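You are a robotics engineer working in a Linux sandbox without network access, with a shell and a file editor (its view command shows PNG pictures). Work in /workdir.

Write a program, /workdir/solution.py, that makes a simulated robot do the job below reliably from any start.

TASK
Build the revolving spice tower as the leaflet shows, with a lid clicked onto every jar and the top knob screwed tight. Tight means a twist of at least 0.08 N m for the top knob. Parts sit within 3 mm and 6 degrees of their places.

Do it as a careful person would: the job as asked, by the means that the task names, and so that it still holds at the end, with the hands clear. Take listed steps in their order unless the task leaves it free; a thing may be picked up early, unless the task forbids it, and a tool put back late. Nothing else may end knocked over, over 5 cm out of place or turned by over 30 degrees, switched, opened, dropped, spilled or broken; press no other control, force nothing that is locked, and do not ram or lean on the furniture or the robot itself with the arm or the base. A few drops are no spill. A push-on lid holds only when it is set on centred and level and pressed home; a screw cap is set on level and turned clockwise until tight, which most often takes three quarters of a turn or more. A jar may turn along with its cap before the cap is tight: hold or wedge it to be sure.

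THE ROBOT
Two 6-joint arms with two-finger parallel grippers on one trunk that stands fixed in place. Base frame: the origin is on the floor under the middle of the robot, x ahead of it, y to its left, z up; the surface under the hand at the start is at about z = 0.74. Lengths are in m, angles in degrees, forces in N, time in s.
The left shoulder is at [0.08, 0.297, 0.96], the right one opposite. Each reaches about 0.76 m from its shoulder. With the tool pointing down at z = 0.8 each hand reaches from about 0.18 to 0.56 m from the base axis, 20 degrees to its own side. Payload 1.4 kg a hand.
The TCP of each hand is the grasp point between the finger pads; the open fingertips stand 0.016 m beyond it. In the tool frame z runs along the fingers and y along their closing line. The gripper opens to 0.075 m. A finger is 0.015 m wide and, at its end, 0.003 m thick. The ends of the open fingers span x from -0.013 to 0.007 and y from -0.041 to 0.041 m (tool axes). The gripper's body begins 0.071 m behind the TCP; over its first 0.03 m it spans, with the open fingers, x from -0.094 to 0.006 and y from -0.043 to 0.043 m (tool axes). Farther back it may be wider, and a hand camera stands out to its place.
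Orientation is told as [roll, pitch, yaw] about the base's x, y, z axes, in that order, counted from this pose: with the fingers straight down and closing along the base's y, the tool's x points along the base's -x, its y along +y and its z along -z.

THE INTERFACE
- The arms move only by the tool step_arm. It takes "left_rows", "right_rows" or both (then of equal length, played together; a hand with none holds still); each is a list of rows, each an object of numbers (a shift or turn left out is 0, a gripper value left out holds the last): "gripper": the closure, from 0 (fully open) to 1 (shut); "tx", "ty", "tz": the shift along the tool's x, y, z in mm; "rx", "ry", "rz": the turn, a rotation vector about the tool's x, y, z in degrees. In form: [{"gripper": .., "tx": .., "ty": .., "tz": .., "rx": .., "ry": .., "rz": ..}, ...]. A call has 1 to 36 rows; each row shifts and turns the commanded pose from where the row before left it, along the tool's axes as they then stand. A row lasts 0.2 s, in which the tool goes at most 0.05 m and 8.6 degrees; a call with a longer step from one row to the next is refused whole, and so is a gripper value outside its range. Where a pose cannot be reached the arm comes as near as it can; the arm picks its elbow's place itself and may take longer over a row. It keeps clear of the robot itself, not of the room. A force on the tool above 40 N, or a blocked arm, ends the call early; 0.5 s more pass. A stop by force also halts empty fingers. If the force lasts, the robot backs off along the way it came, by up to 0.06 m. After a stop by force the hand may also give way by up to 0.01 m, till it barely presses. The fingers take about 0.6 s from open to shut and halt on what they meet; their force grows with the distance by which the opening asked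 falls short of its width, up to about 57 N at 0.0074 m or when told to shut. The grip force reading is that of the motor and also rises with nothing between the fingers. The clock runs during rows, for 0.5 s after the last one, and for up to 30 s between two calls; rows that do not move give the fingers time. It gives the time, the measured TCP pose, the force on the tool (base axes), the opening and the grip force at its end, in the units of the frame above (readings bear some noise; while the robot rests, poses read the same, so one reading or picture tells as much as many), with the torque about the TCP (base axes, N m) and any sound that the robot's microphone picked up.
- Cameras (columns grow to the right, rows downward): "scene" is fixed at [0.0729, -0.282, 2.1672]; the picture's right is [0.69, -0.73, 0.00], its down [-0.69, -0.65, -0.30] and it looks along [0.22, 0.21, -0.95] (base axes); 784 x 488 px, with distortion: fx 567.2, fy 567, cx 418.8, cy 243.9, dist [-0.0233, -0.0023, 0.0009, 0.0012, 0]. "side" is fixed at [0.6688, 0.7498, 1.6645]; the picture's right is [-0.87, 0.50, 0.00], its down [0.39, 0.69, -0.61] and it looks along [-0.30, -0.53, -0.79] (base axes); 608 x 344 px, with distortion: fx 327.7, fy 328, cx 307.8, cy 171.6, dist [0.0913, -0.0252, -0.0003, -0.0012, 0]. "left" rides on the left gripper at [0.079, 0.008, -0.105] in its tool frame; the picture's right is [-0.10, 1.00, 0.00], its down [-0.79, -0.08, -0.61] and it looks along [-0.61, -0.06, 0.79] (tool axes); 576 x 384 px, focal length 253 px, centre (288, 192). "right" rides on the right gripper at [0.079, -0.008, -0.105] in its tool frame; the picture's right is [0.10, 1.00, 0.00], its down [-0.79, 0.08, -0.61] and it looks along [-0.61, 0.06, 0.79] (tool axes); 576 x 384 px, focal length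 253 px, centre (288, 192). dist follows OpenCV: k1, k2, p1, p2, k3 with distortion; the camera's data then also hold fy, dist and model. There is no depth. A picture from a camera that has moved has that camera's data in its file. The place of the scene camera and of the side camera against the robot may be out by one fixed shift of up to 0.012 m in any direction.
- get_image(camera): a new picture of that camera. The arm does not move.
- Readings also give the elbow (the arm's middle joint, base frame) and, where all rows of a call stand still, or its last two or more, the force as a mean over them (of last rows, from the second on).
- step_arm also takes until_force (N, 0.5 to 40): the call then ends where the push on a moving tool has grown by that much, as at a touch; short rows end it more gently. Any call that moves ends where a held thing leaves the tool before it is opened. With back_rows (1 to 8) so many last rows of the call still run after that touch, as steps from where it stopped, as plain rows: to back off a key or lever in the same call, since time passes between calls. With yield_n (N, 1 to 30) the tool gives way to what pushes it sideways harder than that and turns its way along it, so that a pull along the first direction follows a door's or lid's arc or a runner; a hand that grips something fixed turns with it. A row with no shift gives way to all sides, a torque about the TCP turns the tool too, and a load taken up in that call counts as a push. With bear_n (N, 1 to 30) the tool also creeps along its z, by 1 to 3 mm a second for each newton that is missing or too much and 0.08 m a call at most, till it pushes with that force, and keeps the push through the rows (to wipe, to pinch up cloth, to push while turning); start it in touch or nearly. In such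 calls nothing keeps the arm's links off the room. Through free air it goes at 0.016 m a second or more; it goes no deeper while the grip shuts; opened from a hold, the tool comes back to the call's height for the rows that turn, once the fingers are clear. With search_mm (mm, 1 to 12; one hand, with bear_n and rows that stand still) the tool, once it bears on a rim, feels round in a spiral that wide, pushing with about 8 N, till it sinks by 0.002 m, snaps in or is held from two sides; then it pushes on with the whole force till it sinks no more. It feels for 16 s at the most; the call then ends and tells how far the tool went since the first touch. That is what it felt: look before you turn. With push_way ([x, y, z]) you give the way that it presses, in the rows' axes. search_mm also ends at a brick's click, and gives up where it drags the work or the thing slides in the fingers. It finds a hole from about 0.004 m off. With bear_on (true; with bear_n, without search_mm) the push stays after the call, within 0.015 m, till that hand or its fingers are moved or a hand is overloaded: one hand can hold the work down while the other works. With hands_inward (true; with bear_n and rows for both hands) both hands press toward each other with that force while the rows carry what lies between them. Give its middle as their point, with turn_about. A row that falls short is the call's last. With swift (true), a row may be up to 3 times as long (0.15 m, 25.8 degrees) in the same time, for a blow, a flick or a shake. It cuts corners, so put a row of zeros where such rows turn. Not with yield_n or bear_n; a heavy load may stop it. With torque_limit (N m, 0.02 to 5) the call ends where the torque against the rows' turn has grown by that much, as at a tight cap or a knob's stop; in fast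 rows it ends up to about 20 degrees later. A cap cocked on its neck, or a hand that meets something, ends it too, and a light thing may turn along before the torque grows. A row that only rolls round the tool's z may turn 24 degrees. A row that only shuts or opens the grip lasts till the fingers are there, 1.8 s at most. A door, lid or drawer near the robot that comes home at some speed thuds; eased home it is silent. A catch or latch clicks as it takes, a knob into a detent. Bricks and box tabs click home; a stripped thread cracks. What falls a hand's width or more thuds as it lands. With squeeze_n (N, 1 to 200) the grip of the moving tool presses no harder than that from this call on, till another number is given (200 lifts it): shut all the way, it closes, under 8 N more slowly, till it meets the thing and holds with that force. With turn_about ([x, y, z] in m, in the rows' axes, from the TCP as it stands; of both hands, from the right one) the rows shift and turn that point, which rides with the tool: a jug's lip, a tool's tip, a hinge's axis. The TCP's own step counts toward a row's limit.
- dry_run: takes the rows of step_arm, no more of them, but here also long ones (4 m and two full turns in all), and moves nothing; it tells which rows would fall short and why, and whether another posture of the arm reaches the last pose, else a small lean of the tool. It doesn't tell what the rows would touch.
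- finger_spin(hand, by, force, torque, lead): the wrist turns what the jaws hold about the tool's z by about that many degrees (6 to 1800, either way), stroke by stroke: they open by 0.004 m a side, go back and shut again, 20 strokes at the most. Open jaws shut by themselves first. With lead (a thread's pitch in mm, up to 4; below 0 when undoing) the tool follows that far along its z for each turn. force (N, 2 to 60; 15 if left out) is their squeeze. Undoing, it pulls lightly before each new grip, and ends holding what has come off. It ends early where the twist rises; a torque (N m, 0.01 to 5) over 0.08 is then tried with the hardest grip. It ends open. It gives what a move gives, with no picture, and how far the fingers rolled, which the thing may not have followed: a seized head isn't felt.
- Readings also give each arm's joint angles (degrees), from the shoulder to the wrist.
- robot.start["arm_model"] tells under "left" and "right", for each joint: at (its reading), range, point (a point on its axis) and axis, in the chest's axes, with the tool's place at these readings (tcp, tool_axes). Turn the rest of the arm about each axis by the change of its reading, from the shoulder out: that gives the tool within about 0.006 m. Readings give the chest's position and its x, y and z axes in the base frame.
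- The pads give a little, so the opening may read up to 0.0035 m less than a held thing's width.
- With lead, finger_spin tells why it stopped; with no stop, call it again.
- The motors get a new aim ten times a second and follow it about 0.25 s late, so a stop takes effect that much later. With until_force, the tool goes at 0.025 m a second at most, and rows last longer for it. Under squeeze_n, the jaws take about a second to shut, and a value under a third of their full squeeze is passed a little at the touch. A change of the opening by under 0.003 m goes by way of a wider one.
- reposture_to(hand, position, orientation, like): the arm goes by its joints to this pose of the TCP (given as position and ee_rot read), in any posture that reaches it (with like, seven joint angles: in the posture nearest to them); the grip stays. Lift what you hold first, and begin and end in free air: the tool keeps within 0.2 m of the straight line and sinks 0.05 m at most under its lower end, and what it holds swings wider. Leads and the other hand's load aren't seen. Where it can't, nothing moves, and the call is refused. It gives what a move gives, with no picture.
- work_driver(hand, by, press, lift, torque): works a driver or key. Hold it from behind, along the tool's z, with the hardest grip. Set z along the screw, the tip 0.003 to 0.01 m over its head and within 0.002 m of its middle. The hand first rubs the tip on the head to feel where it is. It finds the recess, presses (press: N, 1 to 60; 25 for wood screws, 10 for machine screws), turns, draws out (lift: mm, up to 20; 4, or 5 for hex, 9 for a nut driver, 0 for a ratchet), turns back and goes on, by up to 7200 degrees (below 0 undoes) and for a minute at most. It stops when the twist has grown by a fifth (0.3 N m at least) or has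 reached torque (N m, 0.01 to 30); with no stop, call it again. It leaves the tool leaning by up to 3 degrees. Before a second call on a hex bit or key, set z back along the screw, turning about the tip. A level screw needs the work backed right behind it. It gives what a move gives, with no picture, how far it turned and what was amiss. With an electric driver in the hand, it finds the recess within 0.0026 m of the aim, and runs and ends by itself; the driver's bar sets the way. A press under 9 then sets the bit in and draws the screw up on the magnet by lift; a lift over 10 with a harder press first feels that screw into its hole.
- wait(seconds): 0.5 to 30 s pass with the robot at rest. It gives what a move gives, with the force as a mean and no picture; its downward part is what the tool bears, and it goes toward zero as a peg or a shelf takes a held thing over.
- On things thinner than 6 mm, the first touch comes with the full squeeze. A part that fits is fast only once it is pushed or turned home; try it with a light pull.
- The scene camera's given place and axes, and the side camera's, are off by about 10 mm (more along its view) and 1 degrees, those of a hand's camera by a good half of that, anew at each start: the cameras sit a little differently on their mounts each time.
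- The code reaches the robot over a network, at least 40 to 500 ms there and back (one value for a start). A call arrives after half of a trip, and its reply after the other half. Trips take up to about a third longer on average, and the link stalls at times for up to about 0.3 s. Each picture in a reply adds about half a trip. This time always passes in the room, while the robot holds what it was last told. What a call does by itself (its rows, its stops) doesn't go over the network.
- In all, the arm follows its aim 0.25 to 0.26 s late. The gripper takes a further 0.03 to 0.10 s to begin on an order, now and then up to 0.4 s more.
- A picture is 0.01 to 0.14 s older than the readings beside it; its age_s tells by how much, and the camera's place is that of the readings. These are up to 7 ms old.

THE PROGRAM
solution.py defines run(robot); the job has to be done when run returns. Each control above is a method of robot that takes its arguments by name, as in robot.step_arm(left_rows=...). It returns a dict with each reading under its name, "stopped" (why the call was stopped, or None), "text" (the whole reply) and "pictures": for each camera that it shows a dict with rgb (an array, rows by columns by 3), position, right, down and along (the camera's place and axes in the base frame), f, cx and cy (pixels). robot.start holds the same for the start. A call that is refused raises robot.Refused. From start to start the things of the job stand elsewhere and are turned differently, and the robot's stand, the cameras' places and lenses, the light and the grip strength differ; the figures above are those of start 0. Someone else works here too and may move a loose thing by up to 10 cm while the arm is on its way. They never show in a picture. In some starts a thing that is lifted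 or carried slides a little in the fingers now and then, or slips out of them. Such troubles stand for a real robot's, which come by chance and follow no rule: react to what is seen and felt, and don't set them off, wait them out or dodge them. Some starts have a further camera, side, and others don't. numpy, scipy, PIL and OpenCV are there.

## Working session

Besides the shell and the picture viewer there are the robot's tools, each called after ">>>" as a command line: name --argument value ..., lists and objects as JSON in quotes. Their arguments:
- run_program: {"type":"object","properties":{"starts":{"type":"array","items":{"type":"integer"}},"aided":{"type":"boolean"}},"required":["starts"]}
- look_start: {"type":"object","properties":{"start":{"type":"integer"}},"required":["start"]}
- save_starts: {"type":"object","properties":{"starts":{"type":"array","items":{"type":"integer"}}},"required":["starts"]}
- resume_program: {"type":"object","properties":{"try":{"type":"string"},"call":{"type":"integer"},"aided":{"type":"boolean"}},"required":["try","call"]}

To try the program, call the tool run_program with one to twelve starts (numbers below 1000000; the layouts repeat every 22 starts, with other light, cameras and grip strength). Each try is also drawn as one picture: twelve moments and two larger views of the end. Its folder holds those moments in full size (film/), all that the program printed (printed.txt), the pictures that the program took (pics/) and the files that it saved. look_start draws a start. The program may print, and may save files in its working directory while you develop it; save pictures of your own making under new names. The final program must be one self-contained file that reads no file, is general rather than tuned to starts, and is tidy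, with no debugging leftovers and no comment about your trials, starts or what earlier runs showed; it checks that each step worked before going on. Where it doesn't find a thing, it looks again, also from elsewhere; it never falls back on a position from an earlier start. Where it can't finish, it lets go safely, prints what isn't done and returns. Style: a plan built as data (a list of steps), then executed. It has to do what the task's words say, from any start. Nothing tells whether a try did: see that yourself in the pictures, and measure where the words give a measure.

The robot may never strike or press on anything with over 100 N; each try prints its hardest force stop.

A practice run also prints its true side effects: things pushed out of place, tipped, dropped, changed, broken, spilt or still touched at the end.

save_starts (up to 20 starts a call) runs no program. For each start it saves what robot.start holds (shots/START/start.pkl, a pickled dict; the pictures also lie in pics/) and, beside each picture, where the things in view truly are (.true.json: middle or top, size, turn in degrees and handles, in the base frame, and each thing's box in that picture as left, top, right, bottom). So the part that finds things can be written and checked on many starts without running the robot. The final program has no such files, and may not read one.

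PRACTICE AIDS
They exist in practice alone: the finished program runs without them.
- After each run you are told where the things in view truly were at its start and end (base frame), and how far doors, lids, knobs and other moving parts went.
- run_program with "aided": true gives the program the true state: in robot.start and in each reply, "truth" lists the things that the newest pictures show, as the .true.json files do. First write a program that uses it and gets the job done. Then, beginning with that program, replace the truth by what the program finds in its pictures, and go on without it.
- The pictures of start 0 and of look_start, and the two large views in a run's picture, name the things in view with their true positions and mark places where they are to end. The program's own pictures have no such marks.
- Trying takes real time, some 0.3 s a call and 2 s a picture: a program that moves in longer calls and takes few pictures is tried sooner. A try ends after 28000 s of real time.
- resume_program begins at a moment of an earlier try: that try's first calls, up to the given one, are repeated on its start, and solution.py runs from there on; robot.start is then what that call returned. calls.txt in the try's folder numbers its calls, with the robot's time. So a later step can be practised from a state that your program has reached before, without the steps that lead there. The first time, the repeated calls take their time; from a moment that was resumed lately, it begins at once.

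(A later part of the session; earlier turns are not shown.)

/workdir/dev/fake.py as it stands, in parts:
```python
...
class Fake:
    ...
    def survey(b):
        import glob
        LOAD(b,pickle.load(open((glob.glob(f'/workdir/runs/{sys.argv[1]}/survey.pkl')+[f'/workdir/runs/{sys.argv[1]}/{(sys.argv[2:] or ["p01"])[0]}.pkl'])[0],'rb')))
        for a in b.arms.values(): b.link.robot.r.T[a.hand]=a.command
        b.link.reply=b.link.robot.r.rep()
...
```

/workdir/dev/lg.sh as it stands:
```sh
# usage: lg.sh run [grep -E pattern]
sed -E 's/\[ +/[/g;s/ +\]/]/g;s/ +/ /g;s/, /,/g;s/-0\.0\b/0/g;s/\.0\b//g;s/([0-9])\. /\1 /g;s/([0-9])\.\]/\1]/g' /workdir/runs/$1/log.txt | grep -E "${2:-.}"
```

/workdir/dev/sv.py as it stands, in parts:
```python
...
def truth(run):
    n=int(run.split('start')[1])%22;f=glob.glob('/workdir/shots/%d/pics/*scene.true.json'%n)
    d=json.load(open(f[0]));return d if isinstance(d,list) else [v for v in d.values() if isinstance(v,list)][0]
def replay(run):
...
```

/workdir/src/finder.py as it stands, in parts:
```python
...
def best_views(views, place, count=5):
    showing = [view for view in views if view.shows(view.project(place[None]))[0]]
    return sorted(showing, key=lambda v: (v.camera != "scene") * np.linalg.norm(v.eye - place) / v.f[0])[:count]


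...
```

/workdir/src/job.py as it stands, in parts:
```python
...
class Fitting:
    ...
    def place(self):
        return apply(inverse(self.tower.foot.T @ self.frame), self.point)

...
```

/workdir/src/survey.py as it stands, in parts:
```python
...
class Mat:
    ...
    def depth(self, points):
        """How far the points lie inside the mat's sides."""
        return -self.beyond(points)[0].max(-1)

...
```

```bash
cd /workdir; cat src/grasps.py src/space.py
```

```text
# ---------------------------------------------------------------- choosing grasps

FINGER_END = MM * np.array([(6, 0, 16), (-5, 0, 16), (-9, 0, 12)])
FINGERTIPS = np.vstack([FINGER_END + (0, side, 0) for side in (-0.003, 0.003)])
HAND_CORNERS = MM * np.array([(89, 0, -121, 11), (-94, 43, -64, 0), (-94, -43, -64, 0), (6, 43, -64, 0), (6, -43, -64, 0)])
SPIN_ANGLES = np.radians(np.arange(-180, 180, 7.5))
SPINS = np.array([pose(rot_z(angle)) for angle in SPIN_ANGLES])

# Where the pads may go on each part: how far off its axis, the height of the fingers' lowest point (below zero:
# counted from the top, with the part upside down) and the width, all in mm, and what speaks against it.
GRIPS = {
    LARGE_CAROUSEL: [(46, 5.5, 51.4, 0), (0, 17, 24, 1)],
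    SMALL_CAROUSEL: [(0, 34, 24, 0), (0, 45, 24, 0.5)],
    LARGE_JAR: [(0, 22, 44, 0), (0, 33, 44, 0.5), (0, 39, 44, 2), (0, 47.5, 40, 3), (0, -22, 44, 0)],
    SMALL_JAR: [(0, 18, 36, 0), (0, 26, 36, 0.5), (0, 31, 36, 2), (0, 38.5, 32, 3), (0, -16, 36, 0)],
    LARGE_LID: [(0, 2.2, 46, 0), (4, 2.2, 46, 3), (0, -2.2, 46, 0)],
    SMALL_LID: [(0, 2.2, 38, 0), (4, 2.2, 38, 3), (0, -2.2, 38, 0)],
    SPACER: [(0, 20, 22, 0), (0, 30, 22, 0), (0, 36, 22, 0.3), (0, 42, 22, 1.5), (2, 20, 22, 2)],
    KNOB: [(0, 11, 32, 0), (0, 16, 32, 1), (0, -2.2, 32, 0)],
}


# A way to hold a part: T is the tool's pose in the part's frame.
Grasp = collections.namedtuple("Grasp", "T width cost", defaults=[0.0, 0.0])


def headed(T):
    """A tool pose in a part's frame, spun about the part's axis till the fingers head along x."""
    return pose(level_axes(T).T) @ T


@functools.cache
def grasps(shape):
    found, part = [], Part(shape, np.eye(4))
    for (off, lowest, width, cost), lean in itertools.product(GRIPS[shape], np.radians(np.arange(-88, 89, 4))):
        R = tool_pose((0, 0, 0), 0, lean)[:3, :3]
        T = pose(R, (-off * MM - (R @ PAD)[0], 0, abs(lowest) * MM - (FINGER_END @ R[2]).min()))
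        if lowest < 0:
            T = shape.flip @ T
        balls = moved_balls(T, hand_balls("left", (width + 10) * MM))
        if (distance_to(part, balls[:, :3]) - balls[:, 3]).min() > 0.001:
            found.append(Grasp(headed(T), width * MM, cost + abs(lean) / 2))
    return found


def touches(points=FINGERTIPS):
    """The ways to set the lowest of these points of the tool on a spot, as grasps of nothing."""
    angles = np.radians(grid([*range(0, 60, 5), *range(60, 73, 2)], range(-90, 91, 15)))
    turns = [rot_y(math.pi - lean) @ rot_z(roll) for lean, roll in angles]
    return [Grasp(pose(R, -R @ points[points @ R[2] < (points @ R[2]).min() + 0.0003].mean(0))) for R in turns]


def hooks(shape, points):
    """The ways to lay the tool across the rim of a part's top so that its end dips behind, where x points."""
    dips = [(heading, shape.radius * rot_z(heading / 2)[:, 0] + rot_z(heading) @ (0.008, 0, -0.003))
            for heading in np.radians(np.arange(-75, 76, 15))]
    return [Grasp(pose(rot_z(heading), dip) @ tip.T, cost=heading ** 2)
            for tip in touches(points) if tip.T[0, 2] > 0.6 for heading, dip in dips]


def strain(arm, poses):
    """How awkward tool poses are: a swung or rolled wrist, a straight elbow, joints near their ends, mishaps."""
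    values = arm.calibration.values
    q = joint_angles(arm.hand, inverse(arm.calibration.seat(*values)) @ poses)
    left = np.minimum(spare(q), spare(q - values[:6]))
    cost = ((q[..., 4] - math.pi / 2) ** 2 + 0.3 * q[..., 5] ** 2 + ramp(q[..., 2], 1.3, 0.4) ** 2
            + 2 * (ramp(left, 0.35, 0) ** 2).sum(-1))
    for T in arm.mishaps:
        cost = cost + 2 * np.exp(-(((poses - T)[..., :3, :] / (0.3, 0.3, 0.3, 0.04)) ** 2).sum((-1, -2)))
    lowest = poses[..., 2, 3] + (poses[..., 2, :3] @ HAND_CORNERS[:, :3].T - HAND_CORNERS[:, 3]).min(-1)
    return np.where((left.min(-1) > JOINT_MARGIN) & (lowest > TABLE_Z), cost, np.inf)


class Reach:
    """How an arm gets to a part's place: the tool's poses, from T there to the one above, and the opening."""

    def __init__(self, stop, grasp, spin, gap):
        self.arm, self.grasp, self.gap = stop.arm, grasp, gap
        self.place = stop.place @ spin
        self.poses = stop.tool_poses(spin, grasp.T)
        self.T, self.above = self.poses[0], self.poses[-1]


class Stop:
    """A pose in which a part is taken up or put down, and how easily an arm gets there.

    costs has a row for each grasp and a column for each spin of it about the part's axis. way lists the
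    part's poses from there on out, each as a shift and a change in the part's own frame.
    """

    def __init__(self, arm, space, place, options, way, extra=0.0):
        self.arm, self.space, self.place, self.grasps, self.way, self.gaps = arm, space, place, options, way, {}
        poses = self.tool_poses(SPINS, np.array([grasp.T for grasp in options])[:, None])
        askew, gripping = np.abs(poses[0, ..., 2, 1]), options[0].width > 0
        self.raking = arm.held and not gripping
        self.costs = strain(arm, poses).max(0) + 12 * askew ** 2 + extra
        self.costs[(askew > 0.5) & gripping] = np.inf

    def tool_poses(self, spin, grasp):
        return np.array([shifted(self.place, shift) @ spin @ change @ grasp for shift, change in self.way])

    def room(self, poses, gap):
        balls, room = laden_balls(self.arm) if self.raking else hand_balls(self.arm.hand, gap), 0.012
        for start, end in zip(poses, poses[1:]):
            twist = difference(end, start)
            for share in np.linspace(0, 1, 2 + int(np.linalg.norm(twist[:3]) / 0.025)):
                q = self.arm.calibration.joints(nudged(start, share * twist))
                if q is None or self.space.headroom(body := self.space.body(self.arm, q, balls)) < 0.0005:
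                    return 0
                room = min(self.space.room(body, room), 0.0012 + room_from_chest(self.arm.hand, q, balls) / 3)
                if room < 0.0018:
                    return 0
        return room

    def confirm(self, row):
        """Checks a grasp's easiest spins for room till one stays the easiest; tells if nothing changed."""
        before, grasp, costs = len(self.gaps), self.grasps[row], self.costs[row]
        while np.isfinite(costs.min()) and (row, column := costs.argmin()) not in self.gaps:
            poses, choices = self.tool_poses(SPINS[column], grasp.T), [(np.inf, 0)]
            for play, cost in ((0.01, 0.4), (0.018, 0)):
                gap = min(grasp.width + play, FULL_GAP)
                if not (room := self.room(poses, gap)):
                    break
                choices.append((cost + 2 * ramp(room, 0.012, 0) ** 2, gap))
            cost, self.gaps[row, column] = min(choices)
            costs[column] += cost
        return len(self.gaps) == before

    def reach(self, row=0):
        self.confirm(row)
        column = self.costs[row].argmin()
        if np.isinf(self.costs[row, column]):
            return None
        return Reach(self, self.grasps[row], SPINS[column], self.gaps[row, column])


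def straight_up(shape):
    return [(0, np.eye(4)), (UP * (0.03 + shape.height / 2), np.eye(4))]


def easiest(stops):
    """The reach that costs least at any of these stops, or None."""
    while stops:
        stop = min(stops, key=lambda stop: stop.costs.min())
        if stop.confirm(row := stop.costs.min(1).argmin()):
            return stop.reach(row)
    return None


def cheapest_carries(stops):
    """The cost and the (take, put) reaches that bring a part from the first place to the last, or None.

    stops has a row for each place and a column for each arm; the part may rest at the places between.
    """
    options = stops[0][0].grasps
    fees = np.tile([1.2 + grasp.cost / 2 for grasp in options], len(stops[0]))
    while True:
        links = np.array([np.concatenate([stop.costs.min(1) for stop in row]) for row in stops]) + fees
        graph = np.zeros((sum(links.shape),) * 2)
        graph[:len(stops), len(stops):] = np.where(np.isinf(links), 0, links)
        costs, onward = dijkstra(graph, directed=False, indices=len(stops) - 1, return_predecessors=True)
        if np.isinf(costs[0]):
            return None
        visits, place = [], 0
        while (hold := onward[place]) >= 0:
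            arm, row = divmod(hold - len(stops), len(options))
            visits += [(stops[place][arm], row), (stops[place := onward[hold]][arm], row)]
        if all([stop.confirm(row) for stop, row in visits]):
            reaches = [stop.reach(row) for stop, row in visits]
            return costs[0], list(zip(reaches[::2], reaches[1::2]))


def viewpoint(arm, space, target, turn=0.0, height=0.23):
    """Joint angles from which the hand's camera looks down at a place as steeply as it can, or None."""
    balls = hand_balls(arm.hand, FULL_GAP)
    for lean in np.radians(np.arange(-5, 61, 5)):
        for share in (1, 0.5, 0):
            T = tool_pose((0, 0, target[2] + height), bearing(arm.hand, target) + share * turn, lean)
            camera = T @ arm.calibration.mount
            ray = camera[:3, :3] @ (0, -0.4, 1)
            T = shifted(T, target - camera[:3, 3] - ray * (target[2] - camera[2, 3]) / ray[2])
            q = arm.calibration.joints(T, 2 * JOINT_MARGIN)
            if q is not None and q[2] > math.radians(42) and space.clearance(arm, q, balls) > 0.025:
                return q
    return None

# ---------------------------------------------------------------- keeping clear

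JOINT_MARGIN = math.radians(3)
CHEST_CORNER, SHOULDER_RADIUS, SHOULDER_TOP = np.array([0.171, 0.435, 0.863]), 0.068, 1.025


def finger_balls():
    """Balls (x, y, z, radius) that fill a finger whose inner face is at y = 0."""
    balls = []
    for z in (14.5, 11, 7, 3, -2, -7, -13, -20, -28, -37, -47, -58):
        radius = np.interp(z, (-52, -16, -8, 14), (25, 10, 7, 3)) / 2
        back = np.interp(z, (-70, 12, 16), (-88, -9, -5))
        xs = np.linspace(back + radius, 6 - radius, int((6 - back) / max(1.3 * radius, 4)) + 1)
        balls += [(x, radius, z, radius) for x in xs]
    return np.array(balls) * MM


FINGER_BALLS = finger_balls()
PALM_BALLS = MM * np.vstack([grid(np.linspace(-87, -1, 10), np.linspace(-36, 36, 9), [-71], [7]),
                             grid([-74, -44, -14], [-25, 0, 25], [-92], [20]), grid([-44], [0], [-125, -166], [42])])
CAMERA_BALLS = MM * np.vstack([grid([89], [-4, 8, 20], [-121], [11.5]), grid([70], [0, 16], [-107], [17]),
                               np.linspace((50, 6, -107, 18), (0, 0, -110, 12), 4)])


def part_balls(shape):
    """Points on a part's outside, as balls without size."""
    rings = [(x, y, outer, z) for x, y, outer, _, bottom, top in shape.tubes
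             for z in np.linspace(bottom, top, 2 + int((top - bottom) / 0.015))]
    return np.array([(x + r * math.cos(a), y + r * math.sin(a), z, 0) for x, y, r, z in rings
                     for a in np.linspace(0, 2 * np.pi, 8 + int(r / 0.003), endpoint=False)])


def moved_balls(T, balls):
    return np.hstack([apply(T, balls[:, :3]), balls[:, 3:]])


def hand_balls(hand, gap):
    finger = FINGER_BALLS + (0, gap / 2, 0, 0)
    return np.vstack([finger, finger * (1, -1, 1, 1), PALM_BALLS, CAMERA_BALLS * (1, SIDE[hand], 1, 1)])


def laden_balls(arm):
    """The balls of a hand as it is, with what it holds."""
    balls = hand_balls(arm.hand, arm.gap)
    return np.vstack([balls, moved_balls(arm.hold, part_balls(arm.held.shape))]) if arm.held else balls


def room_from_chest(hand, q, balls):
    """How far the hand is from where the robot itself would halt it."""
    x, y, z = apply(chain(hand, q)[0], balls[:, :3]).T
    box = np.array([x, np.abs(y), z]) - CHEST_CORNER[:, None]
    column = np.array([np.hypot(x - 0.065, np.abs(y) - 0.3) - SHOULDER_RADIUS, z - SHOULDER_TOP])
    return min((np.linalg.norm(np.maximum(beyond, 0), axis=0) - balls[:, 3]).min() for beyond in (box, column))


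def distance_to(part, points):
    local = apply(inverse(part.T), points)[:, None]
    x, y, outer, inner, bottom, top = part.shape.tubes.T
    radial = np.hypot(local[..., 0] - x, local[..., 1] - y)
    aside = np.maximum(radial - outer, np.where(inner > 0, inner, -1) - radial)
    above = np.maximum(local[..., 2] - top, bottom - local[..., 2])
    return (np.hypot(np.maximum(aside, 0), np.maximum(above, 0)) + np.minimum(np.maximum(aside, above), 0)).min(1)


class Space:
    """The room that the table, the leaflet and these parts leave to an arm."""

    def __init__(self, site, parts):
        self.site, self.parts = site, list(parts)
        self.middles = np.array([part.middle for part in self.parts]).reshape(-1, 3)
        self.sizes = np.array([math.hypot(part.shape.radius, part.shape.height / 2) for part in self.parts])

    def headroom(self, balls):
        """The least distance from the balls to the table and the mat."""
        points = balls[:, :3]
        distances = [np.where(inside > 0, points[:, 2] - level, np.hypot(inside, np.maximum(points[:, 2] - level, 0)))
                     for inside, level in ((self.site.behind_front(points), TABLE_Z), (self.site.mat.depth(points), MAT_Z))]
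        return (np.minimum(*distances) - balls[:, 3]).min()

    def room(self, balls, enough=0.04):
        """The least distance from the balls to the leaflet and the parts."""
        points, radii = balls[:, :3], balls[:, 3]
        x, y, z = apply(inverse(self.site.leaflet), points).T
        back, height = LEAFLET_PROFILE[1]
        distances = [np.max([(z * back - x * height) / math.hypot(back, height), -x, np.abs(y) - LEAFLET_HALF, z - height], 0)]
        low, high = (points - radii[:, None]).min(0), (points + radii[:, None]).max(0)
        near = np.linalg.norm(self.middles - self.middles.clip(low, high), axis=1) < self.sizes + enough
        distances += [distance_to(self.parts[k], points) for k in np.nonzero(near)[0]]
        return min(enough, (np.min(distances, 0) - radii).min())

    def body(self, arm, q, balls):
        """The hand's balls and those of the forearm, where they are at these joint angles."""
        values = arm.calibration.values
        joints = apply(arm.calibration.seat(*values), chain(arm.hand, q + values[:6])[1])
        forearm = np.hstack([np.linspace(joints[2], joints[3], 6), np.full((6, 1), 0.042)])
        return np.vstack([moved_balls(arm.calibration.tool(q), balls), forearm])

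    def clearance(self, arm, q, balls):
        body = self.body(arm, q, balls)
        return min(self.room(body), self.headroom(body), room_from_chest(arm.hand, q, balls) + 0.005)

    def route(self, arm, goal, balls, margin=0.025):
        """Joint angles through which the arm gets to the goal without touching anything."""
        ends = [arm.q, goal]
        nodes = ends + [q for end in ends for q in retreats(arm.hand, end) if self.clearance(arm, q, balls) > margin]
        room = [min(margin, self.clearance(arm, q, balls) - 0.003) for q in ends] + [margin] * len(nodes)
        lengths = np.array([[np.linalg.norm((a - b) * (5, 4, 4, 2.5, 2, 1)) + 0.5 for a in nodes] for b in nodes])
        clear = set()
        while True:
            previous = dijkstra(lengths, indices=0, return_predecessors=True)[1]
            if previous[1] < 0:
                raise Trouble(f"there is no free way for the {arm.hand} arm")
            way = [1]
            while way[0]:
                way.insert(0, previous[way[0]])
            for i, j in (leg for leg in zip(way, way[1:]) if leg not in clear):
                shares = np.linspace(0, 1, 3 + int(lengths[i, j] / 0.2))[1:-1]
                needed = np.minimum(margin, np.minimum(room[i] + 0.02 * shares * lengths[i, j],
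                                                       room[j] + 0.02 * (1 - shares) * lengths[i, j]))
                if any(self.clearance(arm, nodes[i] + share * (nodes[j] - nodes[i]), balls) < need
                       for share, need in zip(shares, needed)):
                    lengths[i, j] = lengths[j, i] = 0
                    break
                clear.add((i, j))
            else:
                return [nodes[k] for k in way[1:]]


def retreats(hand, q):
    """Joint angles with the tool raised, or drawn toward the shoulder, from where it is at q."""
    T = chain(hand, q)[0]
    inward = unit((shoulder(hand) - T[:3, 3]) * (1, 1, 0))
    poses = (shifted(T, UP * up + inward * back) for up in (0.02, 0.05, 0.1, 0.16, 0.24) for back in (-0.05, 0, 0.06, 0.14))
    raised = [q - np.radians([turn, lift, 0, 0, 0, 0]) for lift, turn in ((12, 0), (25, 0), (25, 20), (25, -20), (45, 0))]
    return [q for q in [*(joint_angles(hand, T) for T in poses), *raised] if spare(q).min() > JOINT_MARGIN]
```

```bash
cd /workdir; bash dev/lg.sh 024_start141 | grep -B6 -A8 "^708 held"; cat src/arm.py
```

```text
677 === saved search0677 call 336
677 search 4 [('yellow lid',[0.729,-0.24,0.74],[0,0,1]),('spacer tube',[0.341,0.255,0.749],[0.01,-0.01,1])] []
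677 plan spacer tube [0.34 0.25 0.75] [0.01 -0.01 1] 3.69 [('right',56,56,56)]
694 hover spacer tube 0.483 [0.7 -1.8 0.2]
704 descend [[-3.4,0.2,-3.6],[-1.4,-0.7,-2.8],[-0.9,0.4,-1.9]]
705 grip 19.5 22
708 held 0.742 [0.6 -8.9 0] err [1 1 -1] 0/1
712 held 0.722 [-0.2 0.1 -0] err [2 0 -1] 1/1
712 rod 0.236 [-0 -1.3 -0.5 0]
722 tower 0.699 [0.5 0.8 -0.8 0.5]
722 tower 0.701 [0.1 0.1 -0.1 -0.1]
722 TROUBLE the tower did not show where it was ['__init__','look','confirm']
722 === saved p10_ call 354
733 held 0.677 [-0.2 -0 -0] err [2 -0 -1] 0/0
733 rod 0.295 [-0.1 0 0.4 -0]

# ---------------------------------------------------------------- moving an arm

FRICTION = np.radians([0.24, 0.32, 0.32, 0.31, 0.37, 0.28])
FRICTION_BY_LOAD = np.radians([0, 0.048, 0.035, 0.03, 0.03, 0])


class Trouble(Exception):
    """A step did not go as it should."""


class Link:
    """The robot, its latest readings, and what it has heard since the list was last emptied."""

    def __init__(self, robot):
        self.robot, self.reply, self.sounds = robot, robot.start, []

    def ask(self, control, **arguments):
        try:
            reply = getattr(self.robot, control)(**arguments)
        except self.robot.Refused as refusal:
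            raise Trouble(f"the robot refused a move: {refusal}") from None
        if reply.get("heard"):
            self.sounds.append(str(reply["heard"]))
        return reply

    def call(self, control, **arguments):
        self.reply = self.ask(control, **arguments)
        return self.reply

    def picture(self, camera):
        return self.ask("get_image", camera=camera)["pictures"][camera]

    @property
    def clicked(self):
        return any(word in sound for word in ("snap", "click") for sound in self.sounds)


class Lag:
    """How far an arm's joints rest short of their aim, learnt from its moves by a Kalman filter.

    The values are a factor on each joint's friction, a steady offset for each joint, and the load in N.
    """

    DRIFT = np.r_[[0.01] * 6, [0.0005] * 6, 0]

    def __init__(self, hand):
        self.hand = hand
        self.values = np.r_[np.ones(6), np.zeros(7)]
        self.cover = np.diag(np.r_[[0.2] * 6, [0.002] * 6, 0] ** 2)

    def terms(self, q, way):
        friction = FRICTION + FRICTION_BY_LOAD * np.abs(gravity(self.hand, q))
        return np.c_[np.diag(way * friction), np.eye(6), jacobian(self.hand, q)[2] / STIFFNESS]

    def at(self, q, way):
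        return self.terms(q, way) @ self.values

    def carry(self, weight):
        self.cover[-1, :] = self.cover[:, -1] = 0
        self.values[-1], self.cover[-1, -1] = weight, (0.5 * weight) ** 2

    def learn(self, q, way, lag, telling):
        self.cover += np.diag(self.DRIFT ** 2)
        for terms, seen in zip(self.terms(q, way)[telling], lag[telling]):
            miss = seen - terms @ self.values
            gain = self.cover @ terms / (terms @ self.cover @ terms + 0.002 ** 2 + miss ** 2 / 4)
            self.values += gain * miss
            self.cover -= np.outer(gain, terms @ self.cover)


class Arm:
    """An arm, steered by the angles that its motors aim at; the aim leads each joint by its lag."""

    def __init__(self, link, hand):
        self.link, self.hand, self.gains = link, hand, 1
        self.command = read_pose(link.reply, hand)
        self.calibration = Calibration(hand, inverse(self.command) @ View(hand, link.reply["pictures"][hand]).T)
        self.aim, self.way, self.lag = self.q, np.zeros(6), Lag(hand)
        self.held = self.hold = self.width = None
        self.mishaps = []

    @property
    def q(self):
        return read_joints(self.link.reply, self.hand)

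    @property
    def gap(self):
        return self.link.reply[self.hand + "_finger_gap"]

    @property
    def moment(self):
        return self.link.reply[self.hand + "_moment"]

    @property
    def T(self):
        q = self.q
        return self.calibration.tool(q, STIFFNESS * (self.aim - q))

    def joints(self, T):
        q = self.calibration.joints(T, -0.02)
        if q is None:
            raise Trouble("a pose is out of reach")
        return q

    def synchronise(self, lift=0.0):
        """Makes the robot's aim a known one, at the start and after a stopped move."""
        aim = solve_joints(self.hand, shifted(chain(self.hand, self.q)[0], UP * lift), -0.1)
        self.aim, self.way = self.q if aim is None else aim, np.zeros(6)
        T = chain(self.hand, self.aim)[0]
        turn = Rotation.from_matrix(T[:3, :3] @ rot_y(math.pi)).as_euler("xyz", degrees=True)
        try:
            self.link.call("reposture_to", hand=self.hand, position=T[:3, 3].tolist(), orientation=turn.tolist(),
                           like=np.insert(np.degrees(self.aim), 2, 0).tolist())
        except Trouble:
            self.aim = self.q
        self.command = chain(self.hand, self.aim)[0]

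    def play(self, aims):
        """Runs through these aims, a row to each, or more where the step is too long for one."""
        rows = []
        for aim in aims:
            for between in np.linspace(self.aim, aim, 2 + int(row_share(self.hand, self.aim, aim) / 0.9))[1:]:
                step = inverse(self.command) @ chain(self.hand, between)[0]
                values = np.r_[step[:3, 3] / MM, np.degrees(rotvec(step[:3, :3]))].round(1)
                rows.append(dict(zip(("tx", "ty", "tz", "rx", "ry", "rz"), values.tolist())))
                self.command = self.command @ pose(rot(np.radians(values[3:])), values[:3] * MM)
            self.aim = aim
        for first in range(0, len(rows), 36):
            reply = self.link.call("step_arm", **{self.hand + "_rows": rows[first:first + 36]})
            if reply["stopped"] or "out of reach" in reply["text"]:
                DEBUG("TEXT", [l for l in reply["text"].split("\n") if "out of reach" in l], np.degrees(self.q))
                self.mishaps.append(self.calibration.tool(self.aim))
                self.synchronise(0.003)
                raise Trouble(f"the {self.hand} arm was stopped: {reply['stopped'] or 'out of reach'}")

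    def fingers(self, gap, squeeze=200):
        rows = [{"gripper": float(np.clip(1 - gap / FULL_GAP, 0, 1))}]
        if self.link.call("step_arm", squeeze_n=squeeze, **{self.hand + "_rows": rows})["stopped"]:
            self.synchronise()

    def follow(self, path, press=0.0, down=0.0):
        """Leads the joints along a path; press is added to their aims, and the tool bears down by so many N."""
        aims, turning = [], self.q
        for q in [*path, path[-1]]:
            moving = np.abs(q - turning) > 0.001
            self.way = np.where(moving, np.sign(q - turning), self.way)
            turning = np.where(moving, q, turning)
            aims.append(q + self.lag.at(q, self.way) + press - down * jacobian(self.hand, q)[2] / STIFFNESS)
        self.play(aims)

    def fly(self, path):
        """Follows a path through free air, and learns from where the joints come to rest."""
        before = self.q
        self.follow(path)
        q = self.q
        self.lag.learn(q, self.way, self.aim - q, (q - before) * self.way > 0.005)
        LAG(self, before)

    def travel(self, corners, pace=0.8):
        """Goes through these joint angles, easing in and out of each leg."""
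        path = []
        for a, b in zip([self.q, *corners], corners):
            count = math.ceil(1.25 * row_share(self.hand, a, b, 6) / pace) + 1
            time = np.linspace(0, 1, count + 1)[1:]
            path += list(a + np.outer(0.55 * time + 0.45 * (1 - np.cos(np.pi * time)) / 2, b - a))
        self.fly(path)

    def line(self, start, end, step):
        """Joint angles along the straight way between two tool poses."""
        twist = difference(end, start)
        count = math.ceil(max(np.linalg.norm(twist[:3]), 0.08 * np.linalg.norm(twist[3:]), 1e-6) / step)
        return [self.joints(nudged(start, twist * k / count)) for k in range(1, count + 1)]

    def glide(self, T, step=0.008):
        self.fly(self.line(self.T, T, step))

    def descend(self, T, tolerance, point=PAD, tries=4):
        """Comes down onto T, anew till this point of the tool is within tolerance (level, upward) of its place."""
        log = []
        for _ in range(tries):
            if apply(self.T, point)[2] < apply(T, point)[2] + 0.008:
                self.glide(shifted(T, UP * 0.014))
            self.glide(T, np.clip(np.linalg.norm(difference(T, self.T)[:3]) / 6, 0.003, 0.007))
            miss = apply(self.T, point) - apply(T, point)
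            log.append((miss @ level_axes(T) * 1e3).round(1).tolist())
            if np.linalg.norm(miss[:2]) < tolerance[0] and abs(miss[2]) < tolerance[1]:
                break
        DEBUG("descend", log)
        if np.linalg.norm(miss) > 0.009:
            self.mishaps.append(T)
            self.bear()
            raise Trouble(f"something is in the way of the {self.hand} hand")

    def feel(self, start, end, step, sway=0.0):
        """Goes from start to end in touch with something, circling by sway so that nothing sticks."""
        twist = difference(end, start)
        count = math.ceil(np.linalg.norm(twist[:3]) / step + 1e-6)
        poses = [shifted(nudged(start, twist * k / count), sway * (k < count) * rot_z(k * math.pi / 3)[0])
                 for k in range(1, count + 1)]
        self.follow([self.joints(T) for T in poses])

    def bear(self, press=0.0, rows=2):
        """Aims by press beyond where the joints are; with none, it takes the strain out of the arm."""
        self.way = np.zeros(6)
        self.play(np.linspace(self.aim, self.q + self.lag.at(self.q, self.way) + press, rows + 1)[1:])

    def press(self, point, forces):
        """Bears down on a point, ever harder, till something clicks."""
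        way = unit(-UP + 0.25 * self.T[:3, 2] * (1, 1, 0))
        for force in forces:
            if self.link.clicked or np.linalg.norm(apply(self.T, PAD) - point) > 0.02:
                break
            self.bear(self.pushing(point, way * force), 3)
            DEBUG("press", force, (apply(self.T, PAD) - point) @ level_axes(self.T) * 1e3, self.link.sounds)
        self.bear()

    def rates(self, point):
        """How a point that rides with the tool shifts and turns with each joint."""
        q = self.q
        J = jacobian(self.hand, q + self.calibration.values[:6])
        J[:3] += np.cross(J[3:].T, point - self.T[:3, 3]).T
        return J

    def pushing(self, point, force):
        """The press with which the hand bears on a point with this force."""
        return self.rates(point)[:3].T @ force / STIFFNESS

    def swinging(self, point, shift):
        """The turn of the soft wrist joints alone that moves a point by this shift, seen from above."""
        return np.r_[0, 0, 0, np.linalg.solve(self.rates(point)[:2, 3:5], shift[:2]), 0]

    def look(self):
        view = View(self.hand, self.link.picture(self.hand), self.gains)
        view.q = self.q
        view.drive = STIFFNESS * (self.aim - view.q)
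        view.T = self.T @ self.calibration.mount
        return view


def level_axes(T):
    """Ahead, to the left and up, as the columns of a matrix, for a tool whose fingers close about level."""
    return rot_z(math.atan2(-T[0, 1], T[1, 1]))


def row_share(hand, a, b, pieces=1):
    """How many of the longest rows the way between two sets of joint angles takes."""
    poses = [chain(hand, q)[0] for q in np.linspace(a, b, pieces + 1)]
    twists = np.array([difference(after, before) for before, after in zip(poses, poses[1:])])
    shift, turn = pieces * np.linalg.norm(twists.reshape(-1, 2, 3), axis=2).max(0)
    return max(shift / 0.05, turn / math.radians(8.6), np.abs(b - a).max() / math.radians(9))
```

```bash
cd /workdir; cat > dev/j3.py <<'E'
from sv import *
import fake
np.set_printoptions(precision=2)
run=sys.argv[1];at=np.array([float(x) for x in sys.argv[2:4]])
b=replay(run);r0=fake.recognise
def rec(site,shapes,place,views,others):
    R=r0(site,shapes,place,views,others)
    if np.linalg.norm(place[:2]-at)<.04 and 'jar' in shapes[0].name:
        print(place,[(v.camera,round(np.linalg.norm(v.eye-place),2)) for v in best_views(views,place)],site.mat.depth(place))
        for s,p in sorted(R,key=lambda r:-r[0])[:8]:print('  ',round(s,3),p.shape.name,p.middle*1e3,p.axis)
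    return R
fake.recognise=rec
b.survey()
print([(t['name'],t['centre'],t['yaw'],t['tilt']) for t in truth(run) if np.linalg.norm(np.array(t['centre'][:2])-at)<.04])
E
cd dev; python3 j3.py 025_start146 .73 -.4 & python3 j3.py 025_start150 .25 .21; wait; cd ..; grep -h "placed" runs/02[2-5]*/log.txt | awk '{print $3,$4,$5}' | sort -k1,2 -k3n | awk '{k=$1" "$2; if(n[k]++<7) s[k]=s[k]" "$3} END{for(k in s) print k,n[k],s[k]}'; grep -h "hover" runs/02[2-5]*/log.txt | awk '{print $3,$4,$5}' | sort -k1,2 -k3n | awk '{k=$1" "$2; if(n[k]++<9) s[k]=s[k]" "$3} END{for(k in s) print k,n[k],s[k]}'
```

```text
[0.27 0.21 0.76] [('scene', np.float64(1.1)), ('left', np.float64(0.34)), ('right', np.float64(0.5))] -0.03831368185348963
   0.604 large jar [258.9  211.05 762.72] [ 1.   -0.08  0.03]
   0.578 large jar [258.96 211.13 762.76] [ 0.99 -0.1   0.03]
   0.575 large jar [260.03 211.14 762.54] [-0.99  0.11 -0.03]
   0.551 small jar [270.7  208.69 759.31] [ 0.11  0.99 -0.07]
   0.543 small jar [271.6  210.01 757.12] [-0.09 -0.99  0.08]
   0.527 small jar [271.51 208.51 759.44] [ 0.13  0.99 -0.07]
   0.478 spacer tube [262.33 222.04 748.5 ] [-0.97  0.22 -0.02]
   0.418 spacer tube [261.16 219.57 749.54] [-1.    0.06 -0.01]
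[('large spice jar', [0.261, 0.212, 0.761], 84.0, 91)]
[ 0.73 -0.4   0.76] [('scene', np.float64(1.62)), ('right', np.float64(0.38)), ('right', np.float64(0.4)), ('right', np.float64(0.46)), ('right', np.float64(0.5))] -0.014461630466973102
   0.686 small jar [ 729.36 -396.01  766.79] [-0.95  0.15 -0.26]
   0.686 small jar [ 730.79 -396.58  765.41] [-0.95  0.18 -0.26]
   0.683 small jar [ 727.11 -395.74  770.39] [0.27 0.01 0.96]
   0.683 small jar [ 727.12 -395.77  770.23] [0.28 0.01 0.96]
   0.683 small jar [ 727.1  -395.76  770.27] [0.28 0.01 0.96]
   0.671 small jar [ 727.26 -395.64  769.21] [ 0.96 -0.15  0.25]
   0.517 spacer tube [ 729.59 -392.16  766.39] [0.64 0.03 0.77]
   0.511 spacer tube [ 729.63 -391.97  766.31] [0.64 0.02 0.76]
[('small spice jar', [0.729, -0.395, 0.767], 39.0, 19)]
large jar 72  0.365 0.404 0.416 0.494 0.497 0.498 0.501
red lid 68  0.867 0.873 0.876 0.881 0.885 0.894 0.896
top knob 16  0.148 0.495 0.588 0.608 0.619 0.669 0.672
small jar 64  -0.228 0.238 0.258 0.269 0.318 0.331 0.342
spacer tube 20  0.591 0.65 0.659 0.694 0.724 0.736 0.75
large carousel 24  0.711 0.713 0.74 0.75 0.76 0.763 0.764
yellow lid 63  0.127 0.854 0.858 0.862 0.871 0.872 0.874
small carousel 20  0.648 0.707 0.711 0.713 0.719 0.719 0.725
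large jar 80  0.392 0.492 0.561 0.571 0.574 0.583 0.583 0.59 0.606
red lid 93  0.002 0.079 0.553 0.694 0.787 0.822 0.825 0.832 0.839
top knob 24  0.001 0.225 0.28 0.287 0.302 0.313 0.594 0.599 0.604
small jar 69  -0.087 0.421 0.529 0.558 0.625 0.645 0.681 0.686 0.687
spacer tube 28  0.465 0.483 0.721 0.723 0.777 0.805 0.825 0.835 0.837
large carousel 24  0.713 0.749 0.76 0.766 0.781 0.792 0.792 0.795 0.801
yellow lid 64  0.515 0.689 0.696 0.733 0.733 0.739 0.788 0.793 0.796
small carousel 21  0.145 0.703 0.707 0.708 0.728 0.73 0.732 0.746 0.746
```

```bash
cd /workdir; cat src/survey.py | sed -n 1,140p; grep -n "def " src/kin.py src/calibration.py
```

```text
# ---------------------------------------------------------------- making all cameras agree

FIRM = 1e-5


class Mat:
    """The grey mat; T is the middle of its top."""

    HALF = np.array([0.15, 0.38])

    def __init__(self, T):
        self.T = T

    def edges(self, view):
        eye = apply(inverse(self.T), view.eye)
        corners = np.array([(1, -1, 0), (-1, -1, 0), (-1, 1, 0), (1, 1, 0)]) * (*self.HALF, 0)
        points, tangents = [], []
        for a, b in zip(corners, np.roll(corners, -1, 0)):
            from_outside = np.cross(b - a, eye - a)[2] > 0
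            points.append(np.linspace(a, b, 42)[1:-1] + from_outside * UP * (TABLE_Z - MAT_Z))
            tangents.append(np.tile(unit(b - a), (40, 1)))
        return np.vstack(points), np.vstack(tangents), np.full(160, RIM), np.float32(TINTS["mat"])

    def in_sight(self, view):
        return True

    def beyond(self, points):
        local = (np.asarray(points)[..., :2] - self.T[:2, 3]) @ self.T[:2, :2]
        return np.abs(local) - self.HALF, np.sign(local)

    def depth(self, points):
        """How far the points lie inside the mat's sides."""
        return -self.beyond(points)[0].max(-1)

    def outward(self, point):
        """The level direction that leads from the mat to a point near its edge."""
        beyond, sign = self.beyond(point)
        return self.T[:3, :2] @ unit(sign * (np.maximum(beyond, 0) + 1e-6 * (beyond == beyond.max())))


class Sighting:
    """Points of a thing, and the lines (pixel place and normal) on which a view shows them."""

    def __init__(self, view, thing, points, uv, normals, noise):
        self.view, self.thing, self.points, self.uv, self.normals, self.noise = view, thing, points, uv, normals, noise

    def misses(self):
        """The misses in pixels, and how they grow with a nudge of the camera and of the thing."""
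        points = apply(self.thing.T, self.points)
        slope = self.view.slopes(points, self.normals)
        return (((self.view.project(points) - self.uv) * self.normals).sum(1),
                -np.hstack([slope, np.cross(points - self.view.eye, slope)]),
                np.hstack([slope, np.cross(points - self.thing.T[:3, 3], slope)]))


def open_edges(view, thing, others):
    """The edges of a thing that nothing hides: points, pixel places, normals, kinds and tint."""
    points, tangents, kinds, tint = thing.edges(view)
    world = apply(thing.T, points)
    uv, normals = view.normals(world, tangents @ thing.T[:3, :3].T)
    keep = view.shows(uv)
    rays = unit(world - view.eye)
    for other in others:
        if other is not thing and keep.any():
            near = np.linalg.norm(np.cross(rays, other.middle - view.eye), axis=1) < other.shape.radius + other.shape.height / 2
            if near.any():
                keep[near] &= ~hidden(other.shape, other.T, world[near], view.eye, MM)
    return points[keep], uv[keep], normals[keep], kinds[keep], tint


def sight(view, thing, others, reach):
    """Finds a thing's edges within reach pixels of where they are expected; None if too few show."""
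    if not thing.in_sight(view):
        return None
    points, uv, normals, kinds, tint = open_edges(view, thing, others)
    if len(points) < 8:
        return None
    offset, contrast = find_edges(view, uv, normals, kinds, tint, reach)
    keep = contrast > 4
    if keep.sum() < 8:
        return None
    noise = np.hypot(0.4, 6 / contrast[keep]) * max(1.0, keep.sum() / 40) ** 0.25
    return Sighting(view, thing, points[keep], (uv + offset[:, None] * normals)[keep], normals[keep], noise)


def lid_blobs(view):
    """The shape and pixel place of every whole blob with a lid's colour and size."""
    found = []
    for shape in (LARGE_LID, SMALL_LID):
        mask = (colour_share(view.image, shape.colour) > 0.5).astype(np.uint8)
        mask = cv2.morphologyEx(mask, cv2.MORPH_OPEN, np.ones((3, 3)))
        for contour in cv2.findContours(mask, cv2.RETR_EXTERNAL, cv2.CHAIN_APPROX_NONE)[0]:
            uv = contour[:, 0].astype(float)
            if len(uv) < 20 or not view.shows(uv).all() or (view.rays(uv)[:, 2] > -0.45).any():
                continue
            flat = view.on_plane(uv, MAT_Z + 0.004)[:, :2].astype(np.float32)
            middle, sides, _ = cv2.minAreaRect(flat / MM)
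            sides = np.array(sides) * MM / (2 * shape.radius)
            if sides.min() > 0.75 and sides.max() < 1.6 and cv2.contourArea(flat) > 1.9 * shape.radius ** 2:
                found.append((shape, view.project([middle[0] * MM, middle[1] * MM, MAT_Z + 0.004])))
    return found


def find_mat(view):
    """The grey mat, from the overhead view: roughly by its colour, then by its edges."""
    step = 0.003
    xs, ys = np.arange(0.1, 0.85, step), np.arange(-0.75, 0.75, step)
    uv = view.project(grid(xs, ys, [MAT_Z]).reshape(len(xs), len(ys), 3))
    warm = cv2.GaussianBlur(warmth(sample(view.image, uv)), (0, 0), 1)
    slope = np.hypot(*np.gradient(warm))
    best = (0, None)
    for limit in np.arange(-0.05, 0.25, 0.02):
        mask = cv2.morphologyEx(((warm < limit) & view.shows(uv)).astype(np.uint8), cv2.MORPH_OPEN, np.ones((9, 9)))
        for contour in cv2.findContours(mask, cv2.RETR_EXTERNAL, cv2.CHAIN_APPROX_NONE)[0]:
            box = cv2.minAreaRect(contour)
            short, long = np.sort(box[1]) * step
            if 0.25 < short < 0.35 and 0.65 < long < 0.85:
                corners = cv2.boxPoints(box)
                on_sides = np.mean([abs(cv2.pointPolygonTest(corners, (float(u), float(v)), True)) < 2
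                                    for u, v in contour[::8, 0]])
                filled = cv2.contourArea(cv2.convexHull(contour)) / np.prod(box[1])
                sharp = np.median(slope[contour[:, 0, 1], contour[:, 0, 0]])
                best = max(best, (on_sides * sharp * filled ** 4, corners), key=lambda b: b[0])
    if best[1] is None:
        return None
    corners = best[1][:, ::-1] * step + (xs[0], ys[0])
    long = max(corners[1] - corners[0], corners[2] - corners[1], key=np.linalg.norm)
    turns = wrapped(-2 * math.atan2(*long)) / 2 + np.radians(np.arange(-5, 5.1, 0.4))
    mats = [Mat(pose(rot_z(turn), (*corners.mean(0), MAT_Z))) for turn in turns]
    soft = copy.copy(view)
    soft.image = cv2.GaussianBlur(view.image, (0, 0), 4)
    return max(mats, key=lambda mat: slide_to_match(mat, [soft], [], level_shifts(0.05, 0.002)))


class Survey:
    """Adjusts the arms' calibrations, the cameras and the things seen until all pictures agree."""

    FIXED_CAMERA = np.array([0.012] * 3 + [0.018] * 3)
    HAND_CAMERA = np.array([0.0004] * 3 + [0.0015] * 3)
src/kin.py:23:def unit(v):
src/kin.py:28:def grid(*axes):
src/kin.py:33:def rot(vector):
src/kin.py:37:def rotvec(matrix):
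src/kin.py:41:def rot_x(a):
src/kin.py:46:def rot_y(a):
src/kin.py:51:def rot_z(a):
src/kin.py:56:def pose(rotation=None, position=(0, 0, 0)):
src/kin.py:64:def inverse(T):
src/kin.py:68:def apply(T, points):
src/kin.py:72:def shifted(T, shift):
src/kin.py:76:def nudged(T, twist):
src/kin.py:81:def turned(T, point, turn):
src/kin.py:86:def wrapped(angle):
src/kin.py:90:def difference(A, B):
src/kin.py:95:def tool_pose(position, heading, lean):
src/kin.py:100:def shoulder(hand):
src/kin.py:104:def bearing(hand, position):
src/kin.py:109:def chain(hand, q):
src/kin.py:127:def jacobian(hand, q):
src/kin.py:132:def joint_angles(hand, T):
src/kin.py:151:def spare(q):
src/kin.py:156:def solve_joints(hand, T, margin=0.0):
src/kin.py:162:def read_pose(reply, hand):
src/kin.py:167:def read_joints(reply, hand):
src/calibration.py:25:def gravity(hand, q):
src/calibration.py:44:    def __init__(self, hand, mount):
src/calibration.py:50:    def seat(self, *values):
src/calibration.py:55:    def bend(self, q, drive, values):
src/calibration.py:59:    def tool(self, q, drive=0.0, values=None):
src/calibration.py:65:    def joints(self, T, margin=0.0):
src/calibration.py:73:    def fit_mount(self, views):
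src/calibration.py:102:    def cover_hand(self, view, gap):
```

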